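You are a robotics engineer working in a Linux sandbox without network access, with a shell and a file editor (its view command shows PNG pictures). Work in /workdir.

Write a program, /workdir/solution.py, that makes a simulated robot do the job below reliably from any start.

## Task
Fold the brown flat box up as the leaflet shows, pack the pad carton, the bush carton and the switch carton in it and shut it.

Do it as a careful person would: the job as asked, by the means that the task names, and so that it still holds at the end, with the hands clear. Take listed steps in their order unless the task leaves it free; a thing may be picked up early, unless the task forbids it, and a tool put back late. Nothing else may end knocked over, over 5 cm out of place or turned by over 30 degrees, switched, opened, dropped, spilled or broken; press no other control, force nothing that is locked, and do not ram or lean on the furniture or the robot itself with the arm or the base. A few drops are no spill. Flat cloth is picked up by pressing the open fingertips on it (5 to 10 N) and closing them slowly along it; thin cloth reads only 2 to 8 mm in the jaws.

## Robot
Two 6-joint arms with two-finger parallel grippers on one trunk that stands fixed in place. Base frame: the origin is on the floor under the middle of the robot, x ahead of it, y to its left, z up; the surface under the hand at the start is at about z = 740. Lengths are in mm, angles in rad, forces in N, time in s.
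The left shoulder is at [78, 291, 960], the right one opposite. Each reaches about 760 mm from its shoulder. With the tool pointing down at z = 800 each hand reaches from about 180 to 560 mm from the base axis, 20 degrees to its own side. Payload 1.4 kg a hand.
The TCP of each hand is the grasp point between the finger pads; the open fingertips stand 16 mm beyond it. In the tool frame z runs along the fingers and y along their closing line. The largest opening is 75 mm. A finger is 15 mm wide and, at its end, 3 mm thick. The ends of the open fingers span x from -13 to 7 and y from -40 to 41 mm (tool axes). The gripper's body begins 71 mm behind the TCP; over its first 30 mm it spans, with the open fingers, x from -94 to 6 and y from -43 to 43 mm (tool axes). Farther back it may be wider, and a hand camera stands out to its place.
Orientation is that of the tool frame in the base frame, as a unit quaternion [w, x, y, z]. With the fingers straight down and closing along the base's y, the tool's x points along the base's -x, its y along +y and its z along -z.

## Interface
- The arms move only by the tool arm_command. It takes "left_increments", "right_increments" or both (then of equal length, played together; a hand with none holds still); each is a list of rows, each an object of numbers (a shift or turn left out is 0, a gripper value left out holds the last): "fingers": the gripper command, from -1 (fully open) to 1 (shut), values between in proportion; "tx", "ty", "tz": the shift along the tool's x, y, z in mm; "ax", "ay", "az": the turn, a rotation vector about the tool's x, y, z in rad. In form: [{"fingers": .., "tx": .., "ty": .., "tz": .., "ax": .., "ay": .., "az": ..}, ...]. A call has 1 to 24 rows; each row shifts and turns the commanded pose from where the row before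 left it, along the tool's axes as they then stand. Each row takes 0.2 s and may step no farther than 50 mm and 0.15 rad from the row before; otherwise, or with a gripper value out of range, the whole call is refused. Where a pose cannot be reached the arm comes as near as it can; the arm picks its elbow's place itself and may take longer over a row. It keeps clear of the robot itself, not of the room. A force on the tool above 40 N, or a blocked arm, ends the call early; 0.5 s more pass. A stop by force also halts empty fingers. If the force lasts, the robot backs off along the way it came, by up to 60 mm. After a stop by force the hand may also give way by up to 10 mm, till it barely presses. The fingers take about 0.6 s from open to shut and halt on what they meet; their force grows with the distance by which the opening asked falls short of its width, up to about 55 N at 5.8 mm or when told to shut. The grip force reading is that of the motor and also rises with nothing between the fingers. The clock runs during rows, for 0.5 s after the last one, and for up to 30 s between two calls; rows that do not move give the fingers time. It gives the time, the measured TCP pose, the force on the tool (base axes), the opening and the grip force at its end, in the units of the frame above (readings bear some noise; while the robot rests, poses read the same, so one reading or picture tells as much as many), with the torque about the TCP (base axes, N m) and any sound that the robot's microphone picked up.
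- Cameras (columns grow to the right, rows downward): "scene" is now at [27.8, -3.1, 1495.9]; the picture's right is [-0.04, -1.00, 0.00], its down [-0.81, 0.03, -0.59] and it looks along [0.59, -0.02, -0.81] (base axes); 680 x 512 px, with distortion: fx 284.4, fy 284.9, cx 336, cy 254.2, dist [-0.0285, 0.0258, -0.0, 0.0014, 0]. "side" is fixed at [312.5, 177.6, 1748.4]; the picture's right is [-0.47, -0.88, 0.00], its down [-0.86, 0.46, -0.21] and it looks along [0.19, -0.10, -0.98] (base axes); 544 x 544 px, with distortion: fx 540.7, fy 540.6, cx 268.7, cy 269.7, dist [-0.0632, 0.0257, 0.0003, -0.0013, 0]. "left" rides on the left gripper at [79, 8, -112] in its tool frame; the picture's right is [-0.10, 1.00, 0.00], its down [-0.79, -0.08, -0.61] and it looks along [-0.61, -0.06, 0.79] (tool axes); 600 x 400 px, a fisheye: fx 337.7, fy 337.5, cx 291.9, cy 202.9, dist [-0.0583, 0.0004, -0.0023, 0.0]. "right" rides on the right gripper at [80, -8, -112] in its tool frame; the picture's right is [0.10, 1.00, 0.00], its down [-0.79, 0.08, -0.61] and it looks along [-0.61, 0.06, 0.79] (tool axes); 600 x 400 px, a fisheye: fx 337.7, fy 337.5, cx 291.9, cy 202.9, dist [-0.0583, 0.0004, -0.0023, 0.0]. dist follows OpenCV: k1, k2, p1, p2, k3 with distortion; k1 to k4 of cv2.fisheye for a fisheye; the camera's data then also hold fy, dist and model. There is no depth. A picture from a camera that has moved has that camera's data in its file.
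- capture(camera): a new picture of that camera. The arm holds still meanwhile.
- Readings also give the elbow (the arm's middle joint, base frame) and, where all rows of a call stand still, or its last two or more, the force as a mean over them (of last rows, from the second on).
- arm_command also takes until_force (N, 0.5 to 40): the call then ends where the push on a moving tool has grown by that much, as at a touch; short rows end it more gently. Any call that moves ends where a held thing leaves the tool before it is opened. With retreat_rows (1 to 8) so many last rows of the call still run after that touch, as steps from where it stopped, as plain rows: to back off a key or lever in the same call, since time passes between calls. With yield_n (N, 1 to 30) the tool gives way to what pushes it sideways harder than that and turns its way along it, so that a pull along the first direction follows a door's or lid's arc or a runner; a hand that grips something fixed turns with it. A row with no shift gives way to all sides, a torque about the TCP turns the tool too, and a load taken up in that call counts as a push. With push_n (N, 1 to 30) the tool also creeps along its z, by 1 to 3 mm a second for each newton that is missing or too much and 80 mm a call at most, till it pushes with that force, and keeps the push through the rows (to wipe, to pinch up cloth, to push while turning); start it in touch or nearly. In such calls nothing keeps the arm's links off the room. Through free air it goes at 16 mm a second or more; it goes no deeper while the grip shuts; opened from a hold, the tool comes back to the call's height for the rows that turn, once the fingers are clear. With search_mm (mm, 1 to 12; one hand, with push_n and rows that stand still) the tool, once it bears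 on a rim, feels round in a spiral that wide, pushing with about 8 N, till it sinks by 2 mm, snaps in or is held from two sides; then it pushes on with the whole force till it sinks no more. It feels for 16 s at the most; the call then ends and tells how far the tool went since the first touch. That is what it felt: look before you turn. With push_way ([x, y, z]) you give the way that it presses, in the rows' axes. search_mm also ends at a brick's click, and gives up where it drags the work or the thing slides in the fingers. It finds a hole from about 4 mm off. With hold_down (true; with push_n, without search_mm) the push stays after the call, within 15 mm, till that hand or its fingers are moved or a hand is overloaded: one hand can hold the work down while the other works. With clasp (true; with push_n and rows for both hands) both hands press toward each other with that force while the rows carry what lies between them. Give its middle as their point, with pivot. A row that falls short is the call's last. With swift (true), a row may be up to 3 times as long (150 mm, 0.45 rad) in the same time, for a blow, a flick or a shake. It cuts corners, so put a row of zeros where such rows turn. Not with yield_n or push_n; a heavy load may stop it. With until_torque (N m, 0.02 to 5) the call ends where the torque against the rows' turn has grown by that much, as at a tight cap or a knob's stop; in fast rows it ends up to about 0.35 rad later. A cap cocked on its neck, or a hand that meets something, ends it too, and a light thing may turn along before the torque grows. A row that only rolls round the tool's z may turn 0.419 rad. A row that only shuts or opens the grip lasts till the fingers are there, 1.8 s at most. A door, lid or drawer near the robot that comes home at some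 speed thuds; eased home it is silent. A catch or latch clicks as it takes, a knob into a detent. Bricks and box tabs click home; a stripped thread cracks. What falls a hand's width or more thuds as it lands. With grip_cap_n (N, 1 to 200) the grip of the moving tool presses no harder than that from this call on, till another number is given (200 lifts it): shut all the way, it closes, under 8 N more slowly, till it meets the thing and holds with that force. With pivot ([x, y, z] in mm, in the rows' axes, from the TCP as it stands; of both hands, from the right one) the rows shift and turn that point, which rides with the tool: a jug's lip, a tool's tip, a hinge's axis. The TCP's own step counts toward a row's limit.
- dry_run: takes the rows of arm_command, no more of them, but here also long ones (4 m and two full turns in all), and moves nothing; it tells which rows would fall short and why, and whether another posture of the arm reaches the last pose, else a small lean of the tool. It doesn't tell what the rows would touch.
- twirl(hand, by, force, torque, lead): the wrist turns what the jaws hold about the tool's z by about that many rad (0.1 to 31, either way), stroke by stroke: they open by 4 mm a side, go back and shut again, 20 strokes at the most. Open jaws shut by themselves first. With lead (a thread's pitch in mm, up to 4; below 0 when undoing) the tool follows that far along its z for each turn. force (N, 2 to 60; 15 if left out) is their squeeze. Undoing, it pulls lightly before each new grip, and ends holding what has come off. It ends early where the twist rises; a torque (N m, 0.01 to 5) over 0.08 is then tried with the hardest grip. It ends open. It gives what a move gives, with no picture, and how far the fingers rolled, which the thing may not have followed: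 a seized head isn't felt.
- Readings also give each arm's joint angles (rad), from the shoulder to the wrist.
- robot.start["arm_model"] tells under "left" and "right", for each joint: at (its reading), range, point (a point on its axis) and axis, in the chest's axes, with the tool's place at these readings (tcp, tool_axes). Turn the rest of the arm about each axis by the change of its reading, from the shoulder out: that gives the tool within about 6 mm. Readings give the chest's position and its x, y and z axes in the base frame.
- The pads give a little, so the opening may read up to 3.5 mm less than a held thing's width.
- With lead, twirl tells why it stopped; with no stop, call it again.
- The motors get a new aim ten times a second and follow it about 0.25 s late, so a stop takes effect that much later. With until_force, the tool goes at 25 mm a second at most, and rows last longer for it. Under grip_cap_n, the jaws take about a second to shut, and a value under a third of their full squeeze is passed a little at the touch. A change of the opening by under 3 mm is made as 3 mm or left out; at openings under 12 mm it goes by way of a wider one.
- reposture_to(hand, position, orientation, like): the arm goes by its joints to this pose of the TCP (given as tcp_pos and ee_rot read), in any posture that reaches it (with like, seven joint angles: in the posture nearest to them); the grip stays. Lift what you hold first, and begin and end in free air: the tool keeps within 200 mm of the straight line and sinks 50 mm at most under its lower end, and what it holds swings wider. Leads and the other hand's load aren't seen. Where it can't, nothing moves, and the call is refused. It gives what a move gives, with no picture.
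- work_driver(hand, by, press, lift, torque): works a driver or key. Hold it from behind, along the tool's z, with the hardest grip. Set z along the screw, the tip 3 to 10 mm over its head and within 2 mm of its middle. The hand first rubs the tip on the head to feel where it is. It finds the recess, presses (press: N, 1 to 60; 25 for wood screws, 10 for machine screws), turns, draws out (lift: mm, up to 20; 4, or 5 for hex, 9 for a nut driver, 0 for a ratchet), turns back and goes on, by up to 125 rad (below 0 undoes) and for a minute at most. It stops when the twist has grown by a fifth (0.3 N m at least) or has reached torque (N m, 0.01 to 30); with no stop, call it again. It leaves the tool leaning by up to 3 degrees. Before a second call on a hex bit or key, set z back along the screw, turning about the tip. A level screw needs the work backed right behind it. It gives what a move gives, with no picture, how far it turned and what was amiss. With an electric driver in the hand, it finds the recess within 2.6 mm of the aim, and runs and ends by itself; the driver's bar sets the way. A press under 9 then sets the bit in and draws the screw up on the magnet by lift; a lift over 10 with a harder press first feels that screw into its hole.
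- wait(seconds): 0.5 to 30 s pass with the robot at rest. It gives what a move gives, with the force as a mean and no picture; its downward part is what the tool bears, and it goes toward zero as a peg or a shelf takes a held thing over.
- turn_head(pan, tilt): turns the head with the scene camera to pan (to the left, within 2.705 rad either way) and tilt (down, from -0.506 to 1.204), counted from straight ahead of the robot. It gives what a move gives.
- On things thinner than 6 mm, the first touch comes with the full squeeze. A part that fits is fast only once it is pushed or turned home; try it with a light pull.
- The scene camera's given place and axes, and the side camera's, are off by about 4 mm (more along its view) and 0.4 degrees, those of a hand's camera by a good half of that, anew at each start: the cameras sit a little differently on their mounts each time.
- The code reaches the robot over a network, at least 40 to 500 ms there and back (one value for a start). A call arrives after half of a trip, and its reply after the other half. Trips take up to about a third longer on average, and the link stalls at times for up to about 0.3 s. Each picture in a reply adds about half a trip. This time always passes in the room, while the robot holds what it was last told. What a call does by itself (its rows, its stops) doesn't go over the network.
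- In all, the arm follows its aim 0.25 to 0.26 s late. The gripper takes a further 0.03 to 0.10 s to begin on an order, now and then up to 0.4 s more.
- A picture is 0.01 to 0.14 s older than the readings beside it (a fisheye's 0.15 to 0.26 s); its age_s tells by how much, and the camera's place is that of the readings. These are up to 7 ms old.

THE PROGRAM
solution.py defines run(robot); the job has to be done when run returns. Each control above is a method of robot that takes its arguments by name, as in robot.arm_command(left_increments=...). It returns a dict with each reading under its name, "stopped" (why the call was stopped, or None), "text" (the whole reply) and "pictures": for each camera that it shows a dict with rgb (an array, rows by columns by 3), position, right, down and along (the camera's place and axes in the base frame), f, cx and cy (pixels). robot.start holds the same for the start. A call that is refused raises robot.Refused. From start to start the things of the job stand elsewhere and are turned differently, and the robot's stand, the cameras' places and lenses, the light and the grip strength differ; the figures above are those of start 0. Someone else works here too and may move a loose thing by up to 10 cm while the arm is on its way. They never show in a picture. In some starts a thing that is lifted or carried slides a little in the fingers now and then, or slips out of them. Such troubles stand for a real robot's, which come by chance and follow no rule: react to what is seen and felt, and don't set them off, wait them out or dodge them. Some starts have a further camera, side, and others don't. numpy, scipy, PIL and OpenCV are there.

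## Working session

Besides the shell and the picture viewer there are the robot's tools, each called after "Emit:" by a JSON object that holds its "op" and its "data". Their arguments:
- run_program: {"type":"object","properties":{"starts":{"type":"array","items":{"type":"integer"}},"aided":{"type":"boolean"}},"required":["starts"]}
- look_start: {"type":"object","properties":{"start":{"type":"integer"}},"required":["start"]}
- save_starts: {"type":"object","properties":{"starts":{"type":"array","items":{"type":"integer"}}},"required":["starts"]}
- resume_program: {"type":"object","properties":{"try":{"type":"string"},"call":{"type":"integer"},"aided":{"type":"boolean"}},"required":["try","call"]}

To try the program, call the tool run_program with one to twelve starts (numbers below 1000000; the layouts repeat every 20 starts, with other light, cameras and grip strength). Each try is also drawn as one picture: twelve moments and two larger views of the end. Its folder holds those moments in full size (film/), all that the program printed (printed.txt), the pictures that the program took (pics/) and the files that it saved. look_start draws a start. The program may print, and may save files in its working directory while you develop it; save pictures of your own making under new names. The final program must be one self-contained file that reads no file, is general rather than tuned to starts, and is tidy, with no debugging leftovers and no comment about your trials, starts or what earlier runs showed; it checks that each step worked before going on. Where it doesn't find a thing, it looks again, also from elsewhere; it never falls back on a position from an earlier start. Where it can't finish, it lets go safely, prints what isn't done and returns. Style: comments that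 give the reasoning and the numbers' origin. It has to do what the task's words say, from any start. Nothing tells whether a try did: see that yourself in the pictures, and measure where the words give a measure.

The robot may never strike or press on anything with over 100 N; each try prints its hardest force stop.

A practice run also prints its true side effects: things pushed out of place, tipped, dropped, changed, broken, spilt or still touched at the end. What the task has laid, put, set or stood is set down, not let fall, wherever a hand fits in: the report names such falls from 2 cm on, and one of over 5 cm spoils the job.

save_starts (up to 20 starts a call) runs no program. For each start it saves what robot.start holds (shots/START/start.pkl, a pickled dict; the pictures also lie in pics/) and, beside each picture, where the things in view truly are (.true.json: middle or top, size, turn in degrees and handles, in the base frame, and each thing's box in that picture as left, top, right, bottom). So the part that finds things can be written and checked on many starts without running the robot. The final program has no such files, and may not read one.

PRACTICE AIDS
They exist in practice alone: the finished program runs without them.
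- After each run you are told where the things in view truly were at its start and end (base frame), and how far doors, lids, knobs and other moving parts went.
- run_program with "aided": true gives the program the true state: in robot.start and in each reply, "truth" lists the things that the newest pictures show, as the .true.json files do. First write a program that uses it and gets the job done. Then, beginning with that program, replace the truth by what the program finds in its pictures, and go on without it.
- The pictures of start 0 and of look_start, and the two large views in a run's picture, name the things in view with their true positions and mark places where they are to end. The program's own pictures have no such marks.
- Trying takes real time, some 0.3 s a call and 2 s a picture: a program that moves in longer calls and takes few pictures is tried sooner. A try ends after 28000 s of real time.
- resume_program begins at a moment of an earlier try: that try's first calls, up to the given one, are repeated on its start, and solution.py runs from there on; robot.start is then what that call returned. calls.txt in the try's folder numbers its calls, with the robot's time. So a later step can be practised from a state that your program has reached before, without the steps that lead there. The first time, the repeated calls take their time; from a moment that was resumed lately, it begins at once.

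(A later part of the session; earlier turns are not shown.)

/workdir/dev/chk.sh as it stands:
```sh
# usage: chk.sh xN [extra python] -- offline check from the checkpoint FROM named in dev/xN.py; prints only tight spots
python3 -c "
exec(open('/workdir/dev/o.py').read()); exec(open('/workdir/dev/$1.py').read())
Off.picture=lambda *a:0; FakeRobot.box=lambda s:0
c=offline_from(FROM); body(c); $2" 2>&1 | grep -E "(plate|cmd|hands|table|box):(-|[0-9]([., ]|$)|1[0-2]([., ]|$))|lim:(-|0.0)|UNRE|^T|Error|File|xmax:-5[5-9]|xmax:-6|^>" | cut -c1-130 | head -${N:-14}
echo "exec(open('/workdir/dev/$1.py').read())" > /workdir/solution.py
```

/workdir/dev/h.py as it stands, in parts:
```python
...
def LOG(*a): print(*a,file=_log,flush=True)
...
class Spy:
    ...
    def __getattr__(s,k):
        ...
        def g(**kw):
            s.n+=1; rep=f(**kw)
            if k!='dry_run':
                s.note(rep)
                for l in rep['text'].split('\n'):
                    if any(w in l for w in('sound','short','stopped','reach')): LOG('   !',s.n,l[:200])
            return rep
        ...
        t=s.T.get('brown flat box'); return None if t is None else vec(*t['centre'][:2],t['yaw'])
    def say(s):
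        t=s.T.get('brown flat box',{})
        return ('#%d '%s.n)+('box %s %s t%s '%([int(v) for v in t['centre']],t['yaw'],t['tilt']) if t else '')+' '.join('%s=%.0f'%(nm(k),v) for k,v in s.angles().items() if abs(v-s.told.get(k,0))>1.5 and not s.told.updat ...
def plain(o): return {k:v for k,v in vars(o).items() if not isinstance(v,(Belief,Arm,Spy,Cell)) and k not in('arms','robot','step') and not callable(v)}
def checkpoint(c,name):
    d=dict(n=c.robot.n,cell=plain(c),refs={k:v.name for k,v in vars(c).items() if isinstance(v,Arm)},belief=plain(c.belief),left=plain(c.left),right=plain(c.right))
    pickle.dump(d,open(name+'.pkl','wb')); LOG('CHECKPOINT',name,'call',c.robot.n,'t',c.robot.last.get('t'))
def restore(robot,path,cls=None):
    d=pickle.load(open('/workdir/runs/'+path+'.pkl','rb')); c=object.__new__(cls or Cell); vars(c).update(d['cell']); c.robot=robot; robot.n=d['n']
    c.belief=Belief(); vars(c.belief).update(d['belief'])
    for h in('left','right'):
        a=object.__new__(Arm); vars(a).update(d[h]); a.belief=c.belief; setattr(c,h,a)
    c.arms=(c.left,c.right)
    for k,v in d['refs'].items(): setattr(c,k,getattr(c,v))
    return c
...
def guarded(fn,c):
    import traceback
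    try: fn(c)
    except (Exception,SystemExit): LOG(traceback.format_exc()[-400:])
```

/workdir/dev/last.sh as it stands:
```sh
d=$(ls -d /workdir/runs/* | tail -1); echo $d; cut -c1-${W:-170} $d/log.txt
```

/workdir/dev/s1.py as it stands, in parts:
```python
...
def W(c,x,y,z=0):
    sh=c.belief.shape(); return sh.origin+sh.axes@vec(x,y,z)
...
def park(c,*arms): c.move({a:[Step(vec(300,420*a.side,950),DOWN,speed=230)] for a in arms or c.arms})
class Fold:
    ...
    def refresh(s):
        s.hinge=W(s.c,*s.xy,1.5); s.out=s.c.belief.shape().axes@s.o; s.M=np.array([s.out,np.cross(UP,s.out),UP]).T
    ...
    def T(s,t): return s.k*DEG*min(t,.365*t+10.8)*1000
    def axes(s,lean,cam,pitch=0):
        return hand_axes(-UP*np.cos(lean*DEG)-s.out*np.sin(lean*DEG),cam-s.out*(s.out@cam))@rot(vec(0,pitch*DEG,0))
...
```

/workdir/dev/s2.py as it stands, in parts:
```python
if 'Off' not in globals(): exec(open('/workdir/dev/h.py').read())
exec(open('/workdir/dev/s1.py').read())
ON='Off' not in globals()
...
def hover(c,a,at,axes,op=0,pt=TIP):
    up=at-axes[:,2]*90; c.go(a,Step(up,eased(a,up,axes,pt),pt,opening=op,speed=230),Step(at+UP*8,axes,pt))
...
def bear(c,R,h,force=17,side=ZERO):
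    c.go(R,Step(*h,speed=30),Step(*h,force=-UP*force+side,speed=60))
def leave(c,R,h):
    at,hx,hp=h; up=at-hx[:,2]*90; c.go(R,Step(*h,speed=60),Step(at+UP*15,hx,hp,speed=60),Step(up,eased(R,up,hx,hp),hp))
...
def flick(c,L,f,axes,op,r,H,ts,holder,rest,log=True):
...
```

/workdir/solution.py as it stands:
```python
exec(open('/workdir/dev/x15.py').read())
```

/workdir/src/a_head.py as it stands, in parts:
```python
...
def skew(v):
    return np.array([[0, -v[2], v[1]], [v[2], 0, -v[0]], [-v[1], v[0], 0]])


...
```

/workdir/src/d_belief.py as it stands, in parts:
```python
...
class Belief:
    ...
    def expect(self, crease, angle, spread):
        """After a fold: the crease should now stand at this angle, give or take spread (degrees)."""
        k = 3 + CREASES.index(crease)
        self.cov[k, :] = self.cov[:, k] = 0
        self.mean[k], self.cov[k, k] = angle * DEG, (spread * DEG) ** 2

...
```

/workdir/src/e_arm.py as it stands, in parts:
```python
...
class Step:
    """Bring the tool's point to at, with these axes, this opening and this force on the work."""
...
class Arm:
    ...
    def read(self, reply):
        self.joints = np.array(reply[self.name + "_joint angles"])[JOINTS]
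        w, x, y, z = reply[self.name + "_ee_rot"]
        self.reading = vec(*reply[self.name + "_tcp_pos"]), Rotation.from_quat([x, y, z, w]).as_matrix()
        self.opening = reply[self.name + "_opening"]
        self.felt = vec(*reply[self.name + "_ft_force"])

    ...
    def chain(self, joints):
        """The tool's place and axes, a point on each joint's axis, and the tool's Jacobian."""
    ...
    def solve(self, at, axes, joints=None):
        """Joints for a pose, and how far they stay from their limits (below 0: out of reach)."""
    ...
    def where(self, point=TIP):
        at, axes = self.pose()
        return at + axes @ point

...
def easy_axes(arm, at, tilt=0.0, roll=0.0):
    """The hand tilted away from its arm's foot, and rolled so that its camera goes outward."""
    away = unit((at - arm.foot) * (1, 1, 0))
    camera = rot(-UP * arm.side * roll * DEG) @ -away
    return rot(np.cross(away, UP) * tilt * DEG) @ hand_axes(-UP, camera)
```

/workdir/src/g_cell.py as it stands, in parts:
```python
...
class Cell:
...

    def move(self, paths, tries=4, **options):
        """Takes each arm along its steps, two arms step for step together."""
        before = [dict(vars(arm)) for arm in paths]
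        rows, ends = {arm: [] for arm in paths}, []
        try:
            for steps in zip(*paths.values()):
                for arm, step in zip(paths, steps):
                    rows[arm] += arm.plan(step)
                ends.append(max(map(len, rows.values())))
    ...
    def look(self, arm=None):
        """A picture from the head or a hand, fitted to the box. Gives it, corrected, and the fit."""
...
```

View /workdir/start0/pics/000_scene.png

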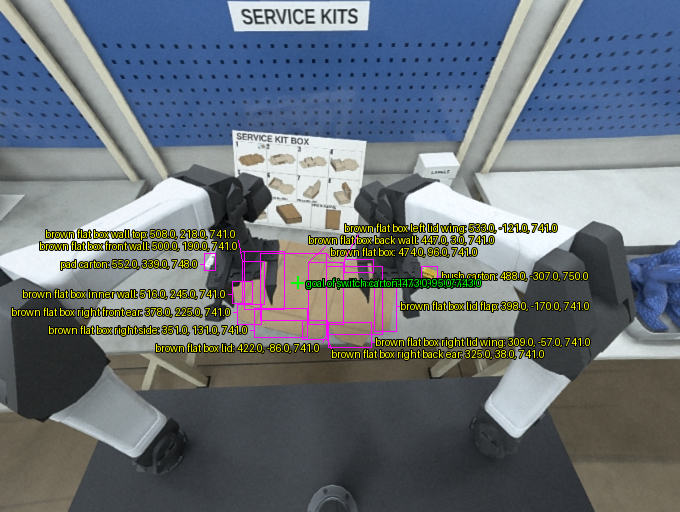

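```bash
cd /workdir && sh dev/last.sh; ls runs/049_start13 runs/049_start13/film runs/049_start13/pics | head -60; ls pics | head -80; cat dev/sh.py; cat dev/geo.py
```

```text
/workdir/runs/049_start13
   [122.    6.5] err [ 0.9 -0.2 -0.9] op 3.9 F [-0.   1.8  1.6] #188 box [379, 29, 741] 180.0 t0 top=24 s+=79 s-=83 e++=80 e+-=81 e-+=80 e--=81
   [64. 18.] err [ 0.8  0.8 -0.1] op 3.9 F [ 2.8 -2.9 -1.3] #189 box [379, 29, 741] 180.0 t0 front=4 top=52 inner=7
   [38. 29.] err [10.1  0.7  0.6] op 3.4 F [ 8.1 -1.4 -0.9] #190 box [379, 29, 741] 180.0 t0 front=12 top=80 inner=9
   [ 2. 43.] err [22.3  0.8 -2.2] op 4.5 F [13.8  1.4  6. ] #191 box [379, 29, 741] 180.0 t0 front=35 top=109 inner=5 e+-=93 e--=87
   [-14.  68.] err [ 7.6  0.5 -2.3] op 20.7 F [ 3.1 -1.   2.4] #192 box [379, 29, 741] 180.0 t0 front=63 top=84 e+-=84 e--=84
   [-32.  66.] err [ 9.5 -0.1  5.1] op 41.7 F [ 6.8  1.7 10.6] #193 box [379, 29, 741] 180.0 t0 front=58 top=91
   [-37.  55.] err [26.3 -0.4 -5.5] op 45.1 F [7.  1.8 5.6] #194 box [379, 28, 741] 180.0 t0 front=29 top=107 e+-=81 e--=81
   [-35.  40.] err [ 34.3  -0.3 -10.4] op 39.5 F [6.8 1.6 4.5] #195 box [379, 28, 741] 180.0 t0 front=14 top=111
   ! 196 stopped in row 2 (left hand): the held thing left the tool; the commanded pose is now the measured one
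   [-25.  27.] err [35.2  1.3 -3.5] op 28.3 F [8.8 0.9 5.9] #198 box [379, 22, 741] 180.0 t0 front=21 top=73 inner=3
   [-15.  22.] err [35.6  1.6  0.8] op 17.9 F [9.8 2.2 3.8] #199 box [379, 22, 741] 180.0 t0 top=78
   [-8.8 21. ] err [37.   1.3  1.5] op 10.6 F [ 6.6 -2.3  4.4] #200 box [379, 22, 741] 180.0 t0 top=81
   [-8.8 21. ] err [40.7  1.5  1.1] op 2.5 F [ 7.1 -3.3  4.1] #201 box [379, 22, 741] 180.0 t0 inner=-1
   [-18.6  21. ] err [27.9  1.6 -1.5] op 31.1 F [ 5.5 -0.3  2. ] #202 box [379, 22, 741] 180.0 t0 top=76 inner=1
   [-18.6  90. ] err [ 3.4 -1.1 -3. ] op 30.5 F [-0.6 -1.1 -1.3] #203 box [379, 22, 741] 180.0 t0 front=28 top=63 inner=3
CHECKPOINT front call 206 t None
#206 box [378, 21, 741] 180.0 t0 
runs/049_start13:
calls.txt
film
film.png
front.pkl
log.txt
pics
printed.txt
solution.py

runs/049_start13/film:
00_274s.png
01_274s.png
02_289s.png
03_289s.png
04_289s.png
05_304s.png
06_304s.png
07_318s.png
08_318s.png
09_318s.png
10_318s.png
11_318s.png

runs/049_start13/pics:
251_scene.json
251_scene.png
leaf0.png
m.png
m2.png
ortho.png
rect.png
scenes0.png
scenes1.png
import sys,glob,numpy as np,cv2
from PIL import Image
cols,sc=int(sys.argv[1]),float(sys.argv[2]); ims=[np.array(Image.open(f).convert('RGB')) for f in sys.argv[3:]]
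h=max(i.shape[0] for i in ims); w=max(i.shape[1] for i in ims); M=np.zeros((h*((len(ims)+cols-1)//cols),w*cols,3),'u1')
for k,i in enumerate(ims):
    i=i.copy(); cv2.putText(i,sys.argv[3+k].split('/')[-1][:-4],(4,22),0,.8,(255,255,0),2); M[k//cols*h:k//cols*h+i.shape[0],k%cols*w:k%cols*w+i.shape[1]]=i
Image.fromarray(cv2.resize(M,None,fx=sc,fy=sc,interpolation=cv2.INTER_AREA)).save('/workdir/pics/m.png')
from scipy.spatial import ConvexHull
def mirror(half): return half+[(-x,y) for x,y in half[::-1]]
def flipx(P): return [(-x,y) for x,y in P]
def flipy(P): return [(x,-y) for x,y in P]
_side=[(101.5,-68),(152.4,-68),(152.4,68),(101.5,68)]
_ear=[(103.5,68),(150.5,68),(150.5,109),(140,127),(103.5,127)]
_wing=[(97,130),(111,139),(121,150),(140,178),(140,233),(97,248)]
# name: parent, hinge point, axis, polygon
PAN={'base':(None,None,None,mirror([(101.5,-71.5),(101.5,71.5)])),
 'rs':('base',(101.5,0),(0,-1),_side),'ls':('base',(-101.5,0),(0,1),flipx(_side)),
 'rbe':('rs',(0,68),(1,0),_ear),'lbe':('ls',(0,68),(1,0),flipx(_ear)),
 'rfe':('rs',(0,-68),(-1,0),flipy(_ear)),'lfe':('ls',(0,-68),(-1,0),flipx(flipy(_ear))),
 'fw':('base',(0,-71.5),(-1,0),mirror([(101.5,-122.5),(101.5,-71.5)])),
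 'wt':('fw',(0,-122.5),(-1,0),mirror([(99,-129.8),(99,-122.5)])),
 'iw':('wt',(0,-129.8),(-1,0),mirror([(95,-177.5),(98.5,-129.8)])),
 'bw':('base',(0,71.5),(1,0),mirror([(100.5,71.5),(100.5,122.5)])),
 'lid':('bw',(0,122.5),(1,0),mirror([(97,122.5),(97,255.5)])),
 'rlw':('lid',(97,0),(0,-1),_wing),'llw':('lid',(-97,0),(0,1),flipx(_wing)),
 'lf':('lid',(0,255.5),(1,0),mirror([(92,255.5),(80,298)]))}
def panel_frames(ang,tb=np.zeros(3),Rb=np.eye(3)):
    F={}
    for n,(par,pt,ax,_) in PAN.items():
        if par is None: F[n]=(tb+Rb@V(0,0,1.5),Rb); continue
        t,R=F[par]; Q=rv(V(*ax,0)*ang.get(n,0)*D2R); c=V(*pt,0)
        F[n]=(t+R@(c-Q@c),R@Q)
    return F
class Hull:
    def __init__(s,pts,name='',step=5):
        s.v=np.array(pts,float); h=ConvexHull(s.v); s.eq=np.unique(h.equations.round(4),axis=0); s.tri=h.simplices; s.name=name
        E={}
        for t,e in zip(h.simplices,h.equations.round(3)):
            for i in range(3): E.setdefault(tuple(sorted((t[i],t[i-1]))),[]).append(tuple(e))
        s.edges=[k for k,v in E.items() if v[0]!=v[1]]
        s.pts=np.vstack([np.linspace(s.v[a],s.v[b],2+int(np.linalg.norm(s.v[a]-s.v[b])/step)) for a,b in s.edges])
        s.c=s.v.mean(0); s.r=np.linalg.norm(s.v-s.c,axis=1).max()
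    def sd(s,P): return (P@s.eq[:,:3].T+s.eq[:,3]).max(1)
def cuboid(x,y,z,name='',step=8): return Hull([(a,b,c) for a in x for b in y for c in z],name,step)
PH={n:Hull([(x,y,z) for x,y in p[3] for z in(-1.5,1.5)],n) for n,p in PAN.items()}
def _fing(s):
    f=lambda pts,n:Hull([(x,s*y,z) for x,z,t in pts for y in(0,t)],n+'+-'[s<0],3 if n=='tip' else 6)
    return [f([(6.5,15,2),(-5,15,2),(6.5,-14,7),(-28,-14,4)],'tip'),f([(6.5,-14,7),(-28,-14,4),(-50,-35,6),(6.5,-52,23),(6.5,-64,24),(-50,-64,24),(-50,-52,20)],'mid'),f([(-50,-35,6),(-50,-52,20),(-50,-66,24),(-96,-66,24),(-96,-55,22)],'tail')]
FING={1:_fing(1),-1:_fing(-1)}
def _cyl(x,r,z,n): return Hull([(x+r*np.cos(a),r*np.sin(a),k) for a in np.arange(10)*np.pi/5 for k in z],n,15)
BODY=[cuboid((-96,7),(-43,43),(-86,-56),'body'),_cyl(-44,31,(-175,-86),'motor'),cuboid((-100,-70),(-15,15),(-105,-86),'gear'),cuboid((-15,70),(-7,7),(-113,-101),'stalk'),cuboid((62,100),(-24,24),(-135,-97),'cam')]
_ball=lambda r,n:Hull([r*unit(v) for v in np.array(np.meshgrid(*[[-1,0,1]]*3)).reshape(3,-1).T if v.any()],n,25)
BALL={r:_ball(r,'arm') for r in(36,42)}
def hand_parts(p,R,op,K=None,q=None):
    o=[(h,p,R) for h in BODY]
    for s in(1,-1): o+=[(h,p+R[:,1]*s*op/2,R) for h in FING[s]]
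    if K is not None:
        _,_,pts,axs=K.chain(q); I=np.eye(3); w=pts[4]-axs[4]*((pts[4]-pts[3])@axs[4])
        o+=[(BALL[36],w,I),(BALL[36],w+unit(pts[4]-w)*35,I),(BALL[42],pts[3],I)]+[(BALL[42],pts[3]+(pts[2]-pts[3])*k,I) for k in(.2,.4,.6,.8,1)]
    return o
def box_parts(ang,tb=np.zeros(3),Rb=np.eye(3)): return [(PH[n],t,R) for n,(t,R) in panel_frames(ang,tb,Rb).items()]
PLATE=[(cuboid((0,162),(-420,420),(805,862),'plate',10),np.zeros(3),np.eye(3))]
def gaps(A,B,lim=40):
    out=[]
    for h,p,R in A:
        for g,t,Q in B:
            if np.linalg.norm(p+R@h.c-t-Q@g.c)>h.r+g.r+lim: continue
            d=min(g.sd((h.pts@R.T+p-t)@Q).min(),h.sd((g.pts@Q.T+t-p)@R).min())
            if d<lim: out.append((round(float(d),1),h.name,g.name))
    return sorted(out)
def gap(A,B,lim=40):
    g=gaps(A,B,lim); return g[0] if g else (lim,'','')
def lowest(A): return min(((h.v@R.T+p)[:,2].min(),h.name) for h,p,R in A)
def render(groups,eye,at,size=(500,400),scale=1.):
    z=unit(np.array(at,float)-eye); x=unit(np.cross(z,UP) if abs(z[2])<.99 else V(0,-1,0)); y=np.cross(z,x); M=np.array([x,y,z])
    w,hh=size; im=np.full((hh,w,3),235,'u1'); zb=np.full((hh,w),1e9)
    for parts,col in groups:
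        for h,p,R in parts:
            P=(h.v@R.T+p-at)@M.T; uv=P[:,:2]*scale+[w/2,hh/2]
            for t in h.tri:
                n=np.cross(P[t[1]]-P[t[0]],P[t[2]]-P[t[0]]); 
                if abs(n[2])<1e-6: continue
                n=unit(n)*-np.sign(n[2]); a=np.maximum(uv[t].min(0).astype(int),0); b=np.minimum(uv[t].max(0).astype(int)+2,[w,hh])
                if (b<=a).any(): continue
                m=np.zeros((b[1]-a[1],b[0]-a[0]),'u1'); cv2.fillConvexPoly(m,((uv[t]-a)*16).astype('i4'),1,8,4)
                X,Y=np.meshgrid((np.arange(a[0],b[0])-w/2)/scale,(np.arange(a[1],b[1])-hh/2)/scale)
                d=np.clip(P[t[0],2]-(n[0]*(X-P[t[0],0])+n[1]*(Y-P[t[0],1]))/n[2],P[t,2].min(),P[t,2].max())
                sub=zb[a[1]:b[1],a[0]:b[0]]; k=(m>0)&(d<sub); sub[k]=d[k]
                im[a[1]:b[1],a[0]:b[0]][k]=np.array(col)*(.6+.4*(n@unit([-.4,-.6,-.7])))
    e=(np.abs(np.diff(zb,axis=0,prepend=zb[:1]))>5)|(np.abs(np.diff(zb,axis=1,prepend=zb[:,:1]))>5); im[e]=20
    return im
```

```bash
cd /workdir && python3 dev/sh.py 3 0.6 runs/049_start13/film/0[1-6]*.png; ls runs/046_start13/film runs/048_start13/film runs/048_start13/pics; cat runs/048_start13/log.txt | cut -c1-170
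```

```text
runs/046_start13/film:
00_193s.png
01_193s.png
02_193s.png
03_208s.png
04_220s.png
05_231s.png
06_231s.png
07_247s.png
08_261s.png
09_274s.png
10_274s.png
11_274s.png

runs/048_start13/film:
00_274s.png
01_274s.png
02_274s.png
03_289s.png
04_289s.png
05_304s.png
06_304s.png
07_322s.png
08_322s.png
09_322s.png
10_322s.png
11_322s.png

runs/048_start13/pics:
216_scene.json
216_scene.png
219_left.json
219_left.png
252_scene.json
252_scene.png
   touch z -0.1 lag 1.9 F [-1.4  0.6  6.2] -> -0.2
   H [50.8  2.9 -0.7] F [ 7.8  1.1 -0.6] #180 box [379, 29, 741] 180.0 t0 s+=79 s-=83 e++=80 e+-=81 e-+=81 e--=81
   t 10 x 1.0 lag 2.9 rad -0.4 side -2.9 #181 box [379, 29, 741] 180.0 t0 front=2
   t 25 x 2.1 lag 0.2 rad 1.6 side -3.0 #182 box [379, 29, 741] 180.0 t0 front=6 top=6 inner=6
   t 40 x 2.2 lag 4.4 rad 2.7 side -3.1 #183 box [379, 29, 741] 180.0 t0 top=10 inner=10
   t 54 x 3.2 lag 7.5 rad 3.5 side -3.2 #184 box [379, 29, 741] 180.0 t0 top=17 inner=15
   t 54 x 4.5 lag -2.0 rad 1.3 side -3.0 #185 box [379, 29, 741] 180.0 t0 front=-0 top=40
   t 66 x 4.1 lag -11.3 rad 1.7 side -2.8 #186 box [379, 29, 741] 180.0 t0 top=62
   down [56.1  4.7 19.5] F [-1.6  0.2 -0.8] #187 box [379, 29, 741] 180.0 t0 top=24 inner=0
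CHECKPOINT ff call 187 t 291.6
   ! 188 stopped in row 5 (left hand): the held thing left the tool; the commanded pose is now the measured one
   ramp [120.4   0.6   6.2] F [1.3 1.5 1.7] #190 box [380, 30, 741] 180.0 t0 top=26
   under [94.6  1.1  4.9] F [ 0.2 -1.6 -0.5] #191 box [380, 30, 741] 180.0 t0 
   (15, 30) lag 0.0 [-2.   4.  -2.1] op 3.9 F [ 0.1  0.3 -3.2] #192 box [380, 30, 741] 180.0 t0 front=8 top=42 inner=4
   (42, 32) lag 1.5 [ 0.6  2.1 -3.2] op 3.9 F [ 1.2 -1.  -3.8] #193 box [380, 30, 741] 180.0 t0 front=24 top=55 inner=7
   (68, 34) lag 1.0 [ 1.4  1.5 -1.8] op 39.8 F [ 2.3 -1.1 -1.2] #194 box [380, 30, 741] 180.0 t0 front=25
   (88, 38) lag 2.9 [ 4.5  1.2 -1.3] op 52.1 F [3.4 2.1 2.4] #195 box [380, 30, 741] 180.0 t0 top=77 inner=11
   (91, 65) lag 0.5 [ 7.1  0.6 -2.6] op 52.1 F [4.4 1.4 3.9] #196 box [380, 30, 741] 180.0 t0 front=22 top=110 e+-=87 e--=83
   (90, 90) lag -7.7 [11.7  0.7 -7.7] op 47.0 F [2.2 0.4 4. ] #197 box [380, 30, 741] 180.0 t0 front=12 top=128 e+-=90 e--=90
   (90, 120) lag -11.3 [11.7  0.6 -6.3] op 41.2 F [2.3 0.7 4.9] #198 box [380, 30, 741] 180.0 t0 front=10 top=135 e+-=92 e--=93
   (90, 150) lag -9.6 [10.5  0.6 -1. ] op 29.1 F [3.4 1.5 3.8] #199 box [380, 30, 741] 180.0 t0 top=142 e+-=96 e--=97
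   (90, 170) lag -9.2 [9.7 1.1 2.2] op 18.5 F [3.9 0.9 3. ] #200 box [380, 30, 741] 180.0 t0 top=144 e+-=98 e--=100
op 10.4 #201 box [380, 30, 741] 180.0 t0 front=5 top=145 e+-=94 e--=94
op 7.6 #202 box [380, 30, 741] 180.0 t0 front=-0 inner=8 e+-=91 e--=91
op 29.7 #203 box [380, 30, 741] 180.0 t0 top=148
#204 box [380, 30, 741] 180.0 t0 front=12 top=88 inner=3 e+-=81 e--=81
CHECKPOINT front call 207 t None
#207 box [379, 29, 742] 180.0 t0 
```

View /workdir/pics/m.png

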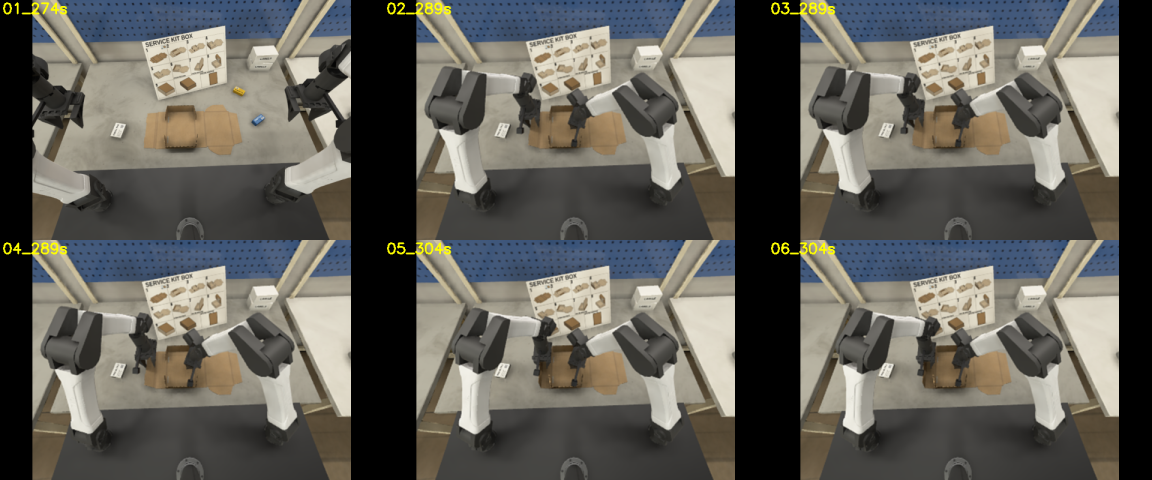

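View /workdir/pics/leaf0.png

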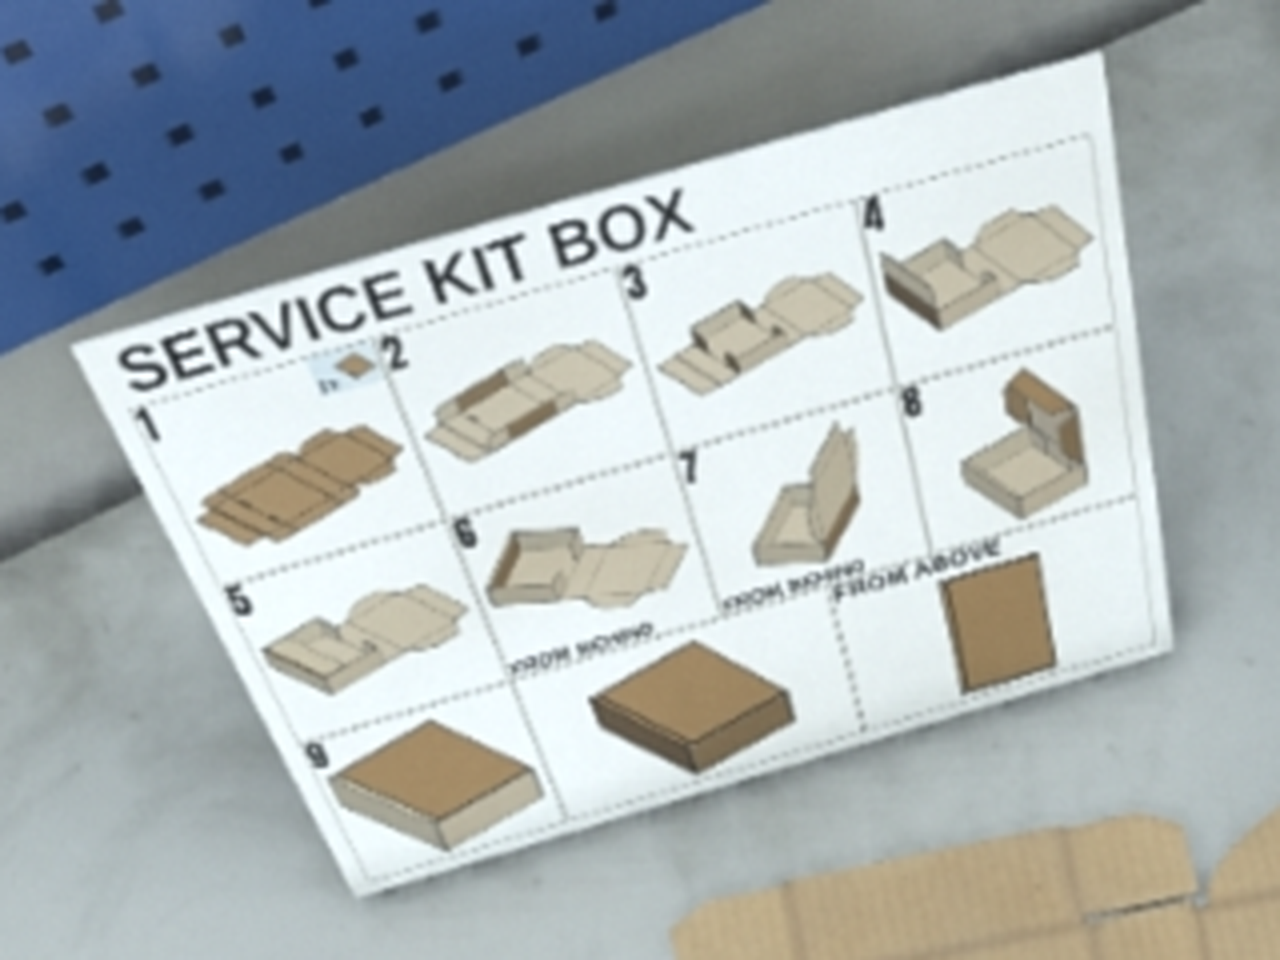

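```bash
cd /workdir && cat runs/047_start13/log.txt | cut -c1-150 | head -12; cat > dev/x15.py <<'E'
exec(open('/workdir/dev/s2.py').read())
def body(c):
    L,R=c.arms; cam=vec(-1,0,0)
    at=W(c,0,30,3); hx=easy_axes(R,at,22,-62); h=at,hx,TIP; hover(c,R,at,hx)
    f=Fold(c,0,-71.5,(0,-1),.3)
    flick(c,L,f,f.axes(6,cam),40,105.5,4,(6,14,24,32,40,48,55),lambda:bear(c,R,h,16),20); f.refresh()
    if ON: checkpoint(c,'ff'); LOG(c.robot.say())
FROM='046_start13/ears'
def run(robot):
    c=restore(Spy(robot),FROM); guarded(body,c)
E
sh dev/chk.sh x15
```

```text
   touch z -0.1 lag 1.9 F [-2.   0.8  5.7] -> -0.2
   H [105.8   2.9  -0.8] F [ 4.3  0.1 -0.3] #180 box [379, 29, 741] 180.0 t0 s+=79 s-=83 e++=80 e+-=81 e-+=81 e--=81
   t 5 x 1.0 lag 1.9 rad 0.1 side -2.7 #181 box [379, 29, 741] 180.0 t0 front=3
   t 12 x 1.8 lag -0.7 rad -0.3 side -2.8 #182 box [379, 29, 741] 180.0 t0 front=8 top=5 inner=4
   t 19 x 1.5 lag 0.5 rad -0.7 side -3.0 #183 box [379, 29, 741] 180.0 t0 front=11 top=8 inner=7
   t 26 x 1.7 lag 0.3 rad -1.3 side -2.7 #184 box [379, 29, 741] 180.0 t0 front=15 top=11 inner=10
   down [111.9   2.1  10.7] F [ 0.3 -1.9 -1. ] #185 box [379, 29, 741] 180.0 t0 front=1 top=1 inner=1
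CHECKPOINT ff call 185 t 289.8
   ramp [122.7   2.1   5. ] F [-0.6  1.9  3.3] #186 box [379, 29, 741] 180.0 t0 
   ! 187 stopped in row 4 (left hand): the force on the tool passed its limit at 40 N (the readings are from after the stop); the commanded pose is no
orkdir/src/g_cell.py", line 56, in go
    self.move({arm: steps}, **options)
   0 hover box:12.1,mid-,e-+
   3 bear lead:-89,r box:8.2,mid-,e-+
```

Emit:
{"op": "resume_program", "data": {"try": "046_start13", "call": 174, "aided": true}}

```text
start 13: the program ran to its end; ended at 292 s after 14 calls; force stops 0; side effects: kit box is still touched; picture: runs/050_start13/film.png
truly, at the start (base frame, mm): brown flat box middle [374.0, 34.0, 741.0], turned 172.0 degrees; pad carton middle [377.0, 341.0, 748.0], turned -11.0 degrees; brown flat box inside top [374.0, 32.0, 743.0], turned 172.0 degrees; bush carton middle [601.0, -307.0, 750.0], turned 54.0 degrees; switch carton middle [410.0, -372.0, 751.0], turned -56.0 degrees; brown flat box lid flap middle [335.0, -240.0, 741.0], turned to 0.0 degrees (shut 90.0, open 0.0); brown flat box lid middle [348.0, -153.0, 741.0], turned to -0.0 degrees (shut 90.0, open 0.0); brown flat box right side middle [248.0, 52.0, 741.0], turned to 0.0 degrees (shut 90.0, open 0.0); brown flat box right lid wing middle [232.0, -140.0, 741.0], turned to 0.0 degrees (shut 90.0, open 0.0); brown flat box right front ear middle [262.0, 148.0, 741.0], turned to -0.0 degrees (shut 90.0, open 0.0); brown flat box left lid wing middle [462.0, -173.0, 741.0], turned to 0.0 degrees (shut 90.0, open 0.0); brown flat box right back ear middle [235.0, -44.0, 741.0], turned to 0.0 degrees (shut 90.0, open 0.0); brown flat box back wall middle [360.0, -62.0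, 741.0], turned to -0.0 degrees (shut 90.0, open 0.0); brown flat box front wall middle [388.0, 130.0, 741.0], turned to -0.0 degrees (shut 90.0, open 0.0); brown flat box wall top middle [392.0, 159.0, 741.0], turned to -0.0 degrees (shut 90.0, open 0.0); brown flat box inner wall middle [396.0, 187.0, 741.0], turned to -0.0 degrees (shut 90.0, open 0.0)
truly, at the end (base frame, mm): brown flat box middle [379.0, 29.0, 741.0], turned 180.0 degrees; pad carton middle [377.0, 341.0, 748.0], turned -11.0 degrees; brown flat box inside top [379.0, 27.0, 743.0], turned 180.0 degrees; bush carton middle [601.0, -307.0, 750.0], turned 54.0 degrees; switch carton middle [410.0, -372.0, 751.0], turned -56.0 degrees; brown flat box inner wall middle [380.0, 179.0, 769.0], turned to 1.2 degrees (shut 90.0, open 0.0); brown flat box wall top middle [380.0, 152.0, 759.0], turned to 1.2 degrees (shut 90.0, open 0.0); brown flat box back wall middle [379.0, -68.0, 741.0], turned to 0.1 degrees (shut 90.0, open 0.0); brown flat box front wall middle [380.0, 125.0, 750.0], turned to 18.4 degrees (shut 90.0, open 0.0); brown flat box right back ear middle [300.0, -44.0, 772.0], turned to 79.5 degrees (shut 90.0, open 0.0); brown flat box left back ear middle [455.0, -45.0, 770.0], turned to 80.6 degrees (shut 90.0, open 0.0); brown flat box right side middle [273.0, 29.0, 767.0], turned to 78.8 degrees (shut 90.0, open 0.0); brown flat box left side middle [484.0, 28.0, 767.0], turned to 83.4 degrees (shut 90.0, open 0.0); brown flat box right front ear middle [302.0, 102.0, 772.0], turned to 81.0 degrees (shut 90.0, open 0.0); brown flat box left front ear middle [455.0, 101.0, 770.0], turned to 81.2 degrees (shut 90.0, open 0.0); brown flat box lid middle [378.0, -160.0, 742.0],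 turned to -0.0 degrees (shut 90.0, open 0.0)
truly, parts that move: brown flat box lid flap turns from 90 (shut) to 0 (open) degrees: 0 at the start, 0 to 0 on the way, 0 at the end; brown flat box lid turns from 90 (shut) to 0 (open) degrees: -0 at the start, -0 to 0.1 on the way, -0 at the end; brown flat box right side turns from 90 (shut) to 0 (open) degrees: 0 at the start, 0 to 78.8 on the way, 78.8 at the end; brown flat box right lid wing turns from 90 (shut) to 0 (open) degrees: 0 at the start, 0 to 0.2 on the way, 0.2 at the end; brown flat box right front ear turns from 90 (shut) to 0 (open) degrees: -0 at the start, -0 to 81 on the way, 81 at the end; brown flat box left lid wing turns from 90 (shut) to 0 (open) degrees: 0 at the start, 0 to 0.2 on the way, 0.2 at the end; brown flat box right back ear turns from 90 (shut) to 0 (open) degrees: 0 at the start, 0 to 79.5 on the way, 79.5 at the end; brown flat box back wall turns from 90 (shut) to 0 (open) degrees: -0 at the start, -0 to 0.1 on the way, 0.1 at the end
```

```bash
cd /workdir && sh dev/last.sh
```

```text
/workdir/runs/050_start13
   touch z -0.2 lag 1.8 F [-1.7  0.6  6.6] -> -0.3
   H [105.2   1.3  -0.7] F [ 5.3  1.9 -0.4] #180 box [379, 29, 741] 180.0 t0 s+=79 s-=83 e++=80 e+-=81 e-+=81 e--=81
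   t 6 x 1.0 lag 1.8 rad 0.4 side -1.2 #181 box [379, 29, 741] 180.0 t0 front=3
   t 14 x 1.8 lag -0.0 rad -0.2 side -1.5 #182 box [379, 29, 741] 180.0 t0 front=9 top=6 inner=5
   t 24 x 1.8 lag 0.2 rad -0.8 side -1.3 #183 box [379, 29, 741] 180.0 t0 front=14 top=10 inner=9
   t 32 x 1.8 lag 1.2 rad -1.0 side -1.6 #184 box [379, 29, 741] 180.0 t0 front=20
   t 40 x 2.1 lag -0.1 rad -1.0 side -1.4 #185 box [379, 29, 741] 180.0 t0 front=29
   t 48 x 2.1 lag -1.6 rad -1.1 side -1.6 #186 box [379, 29, 741] 180.0 t0 front=38 top=12 inner=11
   t 55 x 1.8 lag -1.7 rad -1.2 side -1.2 #187 box [379, 29, 741] 180.0 t0 front=45
   down [107.1   4.4  36.9] F [-1.2 -3.  -0.7] #188 box [379, 29, 741] 180.0 t0 front=18 top=1 inner=1
CHECKPOINT ff call 188 t 292.4
#188 box [379, 29, 741] 180.0 t0 
```

```bash
cd /workdir && cat >> dev/s2.py <<'E'
def comply(a,pt):
    _,axes,_,J=a.chain(a.joints); J=J[:3]-skew(axes@pt)@J[3:]; return (J/STIFFNESS)@J.T/1000
class Track:
    def __init__(s,c,a,f,log=True): s.c,s.a,s.f,s.log=c,a,f,log; s.x=ZERO
    def __call__(s,*sts,tol=5,n=2,**k):
        c,a,f=s.c,s.a,s.f
        for i in range(n):
            c.go(a,*[Step(t.at,t.axes,t.point,t.opening,(ZERO if t.force is None else t.force)+s.x,t.speed) for t in sts],**k); sts=sts[-1:]; t=sts[0]
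            err=t.at-a.where(t.point)
            if s.log: LOG('  ',((t.at-f.hinge)@f.M)[::2].round(),'lag',err@f.M,'x',(s.x@f.M)[::2],'op %.1f'%a.opening,'F',(a.felt@f.M)[::2].round(),c.robot.say().split(' t')[-1])
            s.x=s.x+.7*np.linalg.solve(comply(a,t.point)+np.eye(3),err)
            if np.linalg.norm(err)<tol: break
def roll(c,L,f,cam,t0,log=True):
    def S(u,z,lean,op,Fu=0,Fz=0,speed=100):
        axes=f.axes(lean,cam); return Step(f.hinge+u*f.out+z*UP,axes,vec(0,-np.sign(axes[:,1]@f.out)*op/2,15),op,Fu*f.out+Fz*UP,speed)
    def E(t,d,F,gap=0):
        # the edge on the back of the shut fingers, d above their end
        return S(106*np.cos(t*DEG)-d*np.sin(20*DEG)+8+gap,106*np.sin(t*DEG)-d*np.cos(20*DEG),20,4,-F*np.sin(t*DEG),F*np.cos(t*DEG))
    c.go(L,S(112,80,10,40),E(t0+20,22,0,30),E(t0,22,0,10))
    go=Track(c,L,f,log)
    go(E(t0,22,0),E(35,22,.8),E(50,22,1.3))
    go(E(65,22,1.5),E(80,22,1.6),S(0,84,20,4,-2))
    go(S(-10,84,20,44,-4,-1))
    go(S(-22,78,20,44,-3,-2.5))
    go(S(-32,68,20,44,-2,-3.5))
    go(S(-36,56,20,44,0,-4))
    go(S(-35,44,16,40,0,-4.5))
    go(S(-29,32,10,33,0,-4))
    go(S(-21,24,4,24,0,-2.5))
    go(S(-14,21,0,16,0,-1.5))
    go(S(-8.8,21,0,10,0,-1))
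    st=S(-8.8,21,0,10,0,-1); st.opening=0; go(st,st,st,grip_cap_n=25,n=1)
    st=S(-18.6,21,0,30); go.x=ZERO; go(st,st,n=1)
    go(S(-18.6,90,0,30),n=1)
E
cat > dev/x16.py <<'E'
exec(open('/workdir/dev/s2.py').read())
def body(c):
    L,R=c.arms; cam=vec(-1,0,0)
    at=W(c,0,30,3); hx=easy_axes(R,at,22,-62); h=at,hx,TIP
    f=Fold(c,0,-71.5,(0,-1),.3)
    R.step=Step(*h,force=-UP*16)
    roll(c,L,f,cam,18); leave(c,R,h)
    for k in('front','top','inner'): c.belief.expect(k,90,2)
    if ON: park(c); c.look(); checkpoint(c,'front'); LOG(c.robot.say())
FROM='050_start13/ff'
def run(robot):
    c=restore(Spy(robot),FROM); guarded(body,c)
E
sh dev/chk.sh x16
```

```text
   15 leave hands:43.5,body,body cmd:45 box:8.0,mid-,e-+
```

Emit:
{"op": "resume_program", "data": {"try": "050_start13", "call": 188, "aided": true}}

```text
start 13: the program ran to its end; ended at 315 s after 21 calls; force stops 0; side effects: kit box is still touched; kit box front is still touched; kit box inner is still touched; picture: runs/051_start13/film.png
truly, at the start (base frame, mm): brown flat box middle [374.0, 34.0, 741.0], turned 172.0 degrees; pad carton middle [377.0, 341.0, 748.0], turned -11.0 degrees; brown flat box inside top [374.0, 32.0, 743.0], turned 172.0 degrees; bush carton middle [601.0, -307.0, 750.0], turned 54.0 degrees; switch carton middle [410.0, -372.0, 751.0], turned -56.0 degrees; brown flat box lid flap middle [335.0, -240.0, 741.0], turned to 0.0 degrees (shut 90.0, open 0.0); brown flat box lid middle [348.0, -153.0, 741.0], turned to -0.0 degrees (shut 90.0, open 0.0); brown flat box right side middle [248.0, 52.0, 741.0], turned to 0.0 degrees (shut 90.0, open 0.0); brown flat box right lid wing middle [232.0, -140.0, 741.0], turned to 0.0 degrees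 (shut 90.0, open 0.0); brown flat box right front ear middle [262.0, 148.0, 741.0], turned to -0.0 degrees (shut 90.0, open 0.0); brown flat box left lid wing middle [462.0, -173.0, 741.0], turned to 0.0 degrees (shut 90.0, open 0.0); brown flat box right back ear middle [235.0, -44.0, 741.0], turned to 0.0 degrees (shut 90.0, open 0.0); brown flat box back wall middle [360.0, -62.0, 741.0], turned to -0.0 degrees (shut 90.0, open 0.0); brown flat box front wall middle [388.0, 130.0, 741.0], turned to -0.0 degrees (shut 90.0, open 0.0); brown flat box wall top middle [392.0, 159.0, 741.0], turned to -0.0 degrees (shut 90.0, open 0.0); brown flat box inner wall middle [396.0, 187.0, 741.0], turned to -0.0 degrees (shut 90.0, open 0.0)
truly, at the end (base frame, mm): brown flat box middle [379.0, 28.0, 741.0], turned 180.0 degrees; pad carton middle [377.0, 341.0, 748.0], turned -11.0 degrees; brown flat box inside top [379.0, 26.0, 743.0], turned 180.0 degrees; bush carton middle [601.0, -307.0, 750.0], turned 54.0 degrees; switch carton middle [410.0, -372.0, 751.0], turned -56.0 degrees; brown flat box front wall middle [380.0, 100.0, 767.0], turned to 90.0 degrees (shut 90.0, open 0.0); brown flat box inner wall middle [380.0, 93.0, 770.0], turned to 111.4 degrees (shut 90.0, open 0.0); brown flat box wall top middle [380.0, 96.0, 794.0], turned to 67.3 degrees (shut 90.0, open 0.0); brown flat box back wall middle [379.0, -69.0, 741.0], turned to 0.0 degrees (shut 90.0, open 0.0); brown flat box right front ear middle [307.0, 97.0, 768.0], turned to 89.6 degrees (shut 90.0, open 0.0); brown flat box left front ear middle [453.0, 96.0, 768.0], turned to 89.6 degrees (shut 90.0, open 0.0); brown flat box right back ear middle [305.0, -45.0, 768.0], turned to 79.4 degrees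 (shut 90.0, open 0.0); brown flat box left back ear middle [453.0, -45.0, 768.0], turned to 80.4 degrees (shut 90.0, open 0.0); brown flat box right side middle [277.0, 29.0, 767.0], turned to 88.2 degrees (shut 90.0, open 0.0); brown flat box left side middle [482.0, 28.0, 767.0], turned to 88.2 degrees (shut 90.0, open 0.0); brown flat box lid middle [378.0, -161.0, 742.0], turned to 0.0 degrees (shut 90.0, open 0.0)
truly, parts that move: brown flat box lid flap turns from 90 (shut) to 0 (open) degrees: 0 at the start, 0 to 0 on the way, 0 at the end; brown flat box lid turns from 90 (shut) to 0 (open) degrees: -0 at the start, -0.1 to 0.1 on the way, 0 at the end; brown flat box right side turns from 90 (shut) to 0 (open) degrees: 0 at the start, 0 to 88.2 on the way, 88.2 at the end; brown flat box right lid wing turns from 90 (shut) to 0 (open) degrees: 0 at the start, 0 to 0.2 on the way, 0.2 at the end; brown flat box right front ear turns from 90 (shut) to 0 (open) degrees: -0 at the start, -0 to 111.8 on the way, 89.6 at the end; brown flat box left lid wing turns from 90 (shut) to 0 (open) degrees: 0 at the start, 0 to 0.2 on the way, 0.2 at the end; brown flat box right back ear turns from 90 (shut) to 0 (open) degrees: 0 at the start, 0 to 79.5 on the way, 79.4 at the end; brown flat box back wall turns from 90 (shut) to 0 (open) degrees: -0 at the start, -0 to 0.1 on the way, 0 at the end
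```

```bash
cd /workdir && sh dev/last.sh
```

```text
/workdir/runs/051_start13
   [69. 61.] lag [-1.9 -3.8  2.1] x [0. 0.] op 3.9 F [ 2. -2.] op=6 inner=5 s+=79 s-=83 e++=80 e+-=81 e-+=80 e--=81
   [ 0. 84.] lag [ 1.8 -2.7 -1.7] x [-0.1  0.3] op 3.9 F [ 3. -1.] 0 front=90 s+=77 s-=81 e+-=90 e--=90
   [-10.  84.] lag [ 5.  -2.3 -1.9] x [0. 0.] op 43.7 F [2. 3.] op=13 inner=10 e+-=105 e--=113
   [-10.  84.] lag [ 4.8 -2.3 -2. ] x [ 0.6 -0. ] op 43.7 F [2. 4.] 0 
   [-22.  78.] lag [ 0.7 -2.  -4.4] x [ 1.2 -0.1] op 43.7 F [4. 5.] op=21 inner=13 e+-=106 e--=118
   [-32.  68.] lag [ 2.3 -1.5 -1.6] x [ 1. -1.] op 44.0 F [3. 7.] op=47 e--=114
   [-36.  56.] lag [-1.  -0.3 -5.6] x [ 1.3 -1.2] op 44.2 F [-1.  9.] op=61 s+=81 e+-=111 e--=110
   [-36.  56.] lag [-0.4 -0.4 -4.8] x [ 0.7 -2.5] op 44.2 F [ 1. 10.] 0 
   [-35.  44.] lag [  2.4  -1.  -13.8] x [ 0.3 -3.5] op 40.3 F [ 2. 13.] op=64 inner=17 s+=83 s-=83
   [-35.  44.] lag [  2.5  -1.3 -11.6] x [-0.3 -6.2] op 40.3 F [ 3. 18.] op=61 inner=26
   [-29.  32.] lag [  4.5  -1.2 -19.5] x [-0.7 -8.5] op 35.6 F [ 5. 23.] op=50 inner=48 s+=85 s-=85
   [-29.  32.] lag [  4.3  -1.4 -19.5] x [ -1.3 -12.4] op 35.3 F [ 4. 28.] 0 
   [-21.  24.] lag [-0.2  0.3 19.1] x [ -1.8 -16.3] op 24.4 F [ 2. 11.] op=71 inner=92 s+=88 s-=88 e+-=90 e--=90
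   [-21.  24.] lag [-1.2  1.3 19.5] x [ -1.1 -12. ] op 24.4 F [0. 8.] 0 
   ! 204 stopped in row 2 (left hand): the held thing left the tool; the commanded pose is now the measured one
   [-14.  21.] lag [-1.4  1.1 16.8] x [-0.5 -7.7] op 15.1 F [2. 2.] 0 inner=103
   [-14.  21.] lag [-1.5  1.2 17.1] x [-0.2 -4. ] op 15.1 F [ 1. -4.] 0 
   ! 208 stopped in row 1 (left hand): the held thing left the tool; the commanded pose is now the measured one
   ! 209 stopped in row 1 (left hand): the held thing left the tool; the commanded pose is now the measured one
move({arm: steps}, **options)
    ~~~~~~~~~^^^^^^^^^^^^^^^^^^^^^^^^^
  File "/workdir/src/g_cell.py", line 51, in move
    self.move(pressing, 0)
    ~~~~~~~~~^^^^^^^^^^^^^
  File "/workdir/src/g_cell.py", line 49, in move
    raise Trouble(reply["stopped"] or "out of reach")
<run_path>.Trouble: stopped in row 1 (left hand): the held thing left the tool; the commanded pose is now the measured one
```

```bash
cd /workdir && python3 - <<'E'
import re
s=open('dev/h.py').read()
s=s.replace("('sound','short','stopped','reach')): LOG('   !',s.n,l[:200])","('sound','short','stopped','reach','click','hear','thud')): LOG('   !',s.n,l[:70 if 'held thing' in l else 200])")
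s=s.replace("def say(s):\n        t=s.T.get('brown flat box',{})\n        return ('#%d '%s.n)+('box %s %s t%s '%([int(v) for v in t['centre']],t['yaw'],t['tilt']) if t else '')+",
"def say(s):\n        t=s.T.get('brown flat box',{}); b='box %s %s t%s '%([int(v) for v in t['centre']],t['yaw'],t['tilt']) if t else ''; b,s.lb=(b if b!=vars(s).get('lb') else ''),b\n        return ('#%d '%s.n)+b+")
open('dev/h.py','w').write(s)
s=open('src/g_cell.py').read()
s=s.replace("def move(self, paths, tries=4,","def move(self, paths, tries=6,").replace("self.move(pressing, 0)","self.move(pressing, tries - 1)")
open('src/g_cell.py','w').write(s)
s=open('dev/s2.py').read()
s=s.replace("c.robot.say().split(' t')[-1])","c.robot.say())")
a=s.rindex("    go(S(-29,32,10,33,0,-4))")
s=s[:a]+'''    go(S(-29,32,10,33,0,-4))
    go.x=ZERO
    go(S(-21,24,4,26,0,-4),n=1); go.x=ZERO
    go(S(-14,23,0,18,0,-3),n=1); go.x=ZERO
    st=S(-8.8,23,0,10,0,-1); st.opening=0; go(st,st,st,grip_cap_n=15,n=1)
    for F in (6,12,18,24):
        st.force=-UP*F; go.x=ZERO; go(st,n=1)
    st=S(-18.6,21,0,30); go.x=ZERO; go(st,st,n=1)
    go(S(-18.6,90,0,30),n=1)
'''
open('dev/s2.py','w').write(s)
E
sh dev/chk.sh x16
```

```text
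   18 leave hands:43.5,body,body cmd:45 box:8.0,mid-,e-+
```

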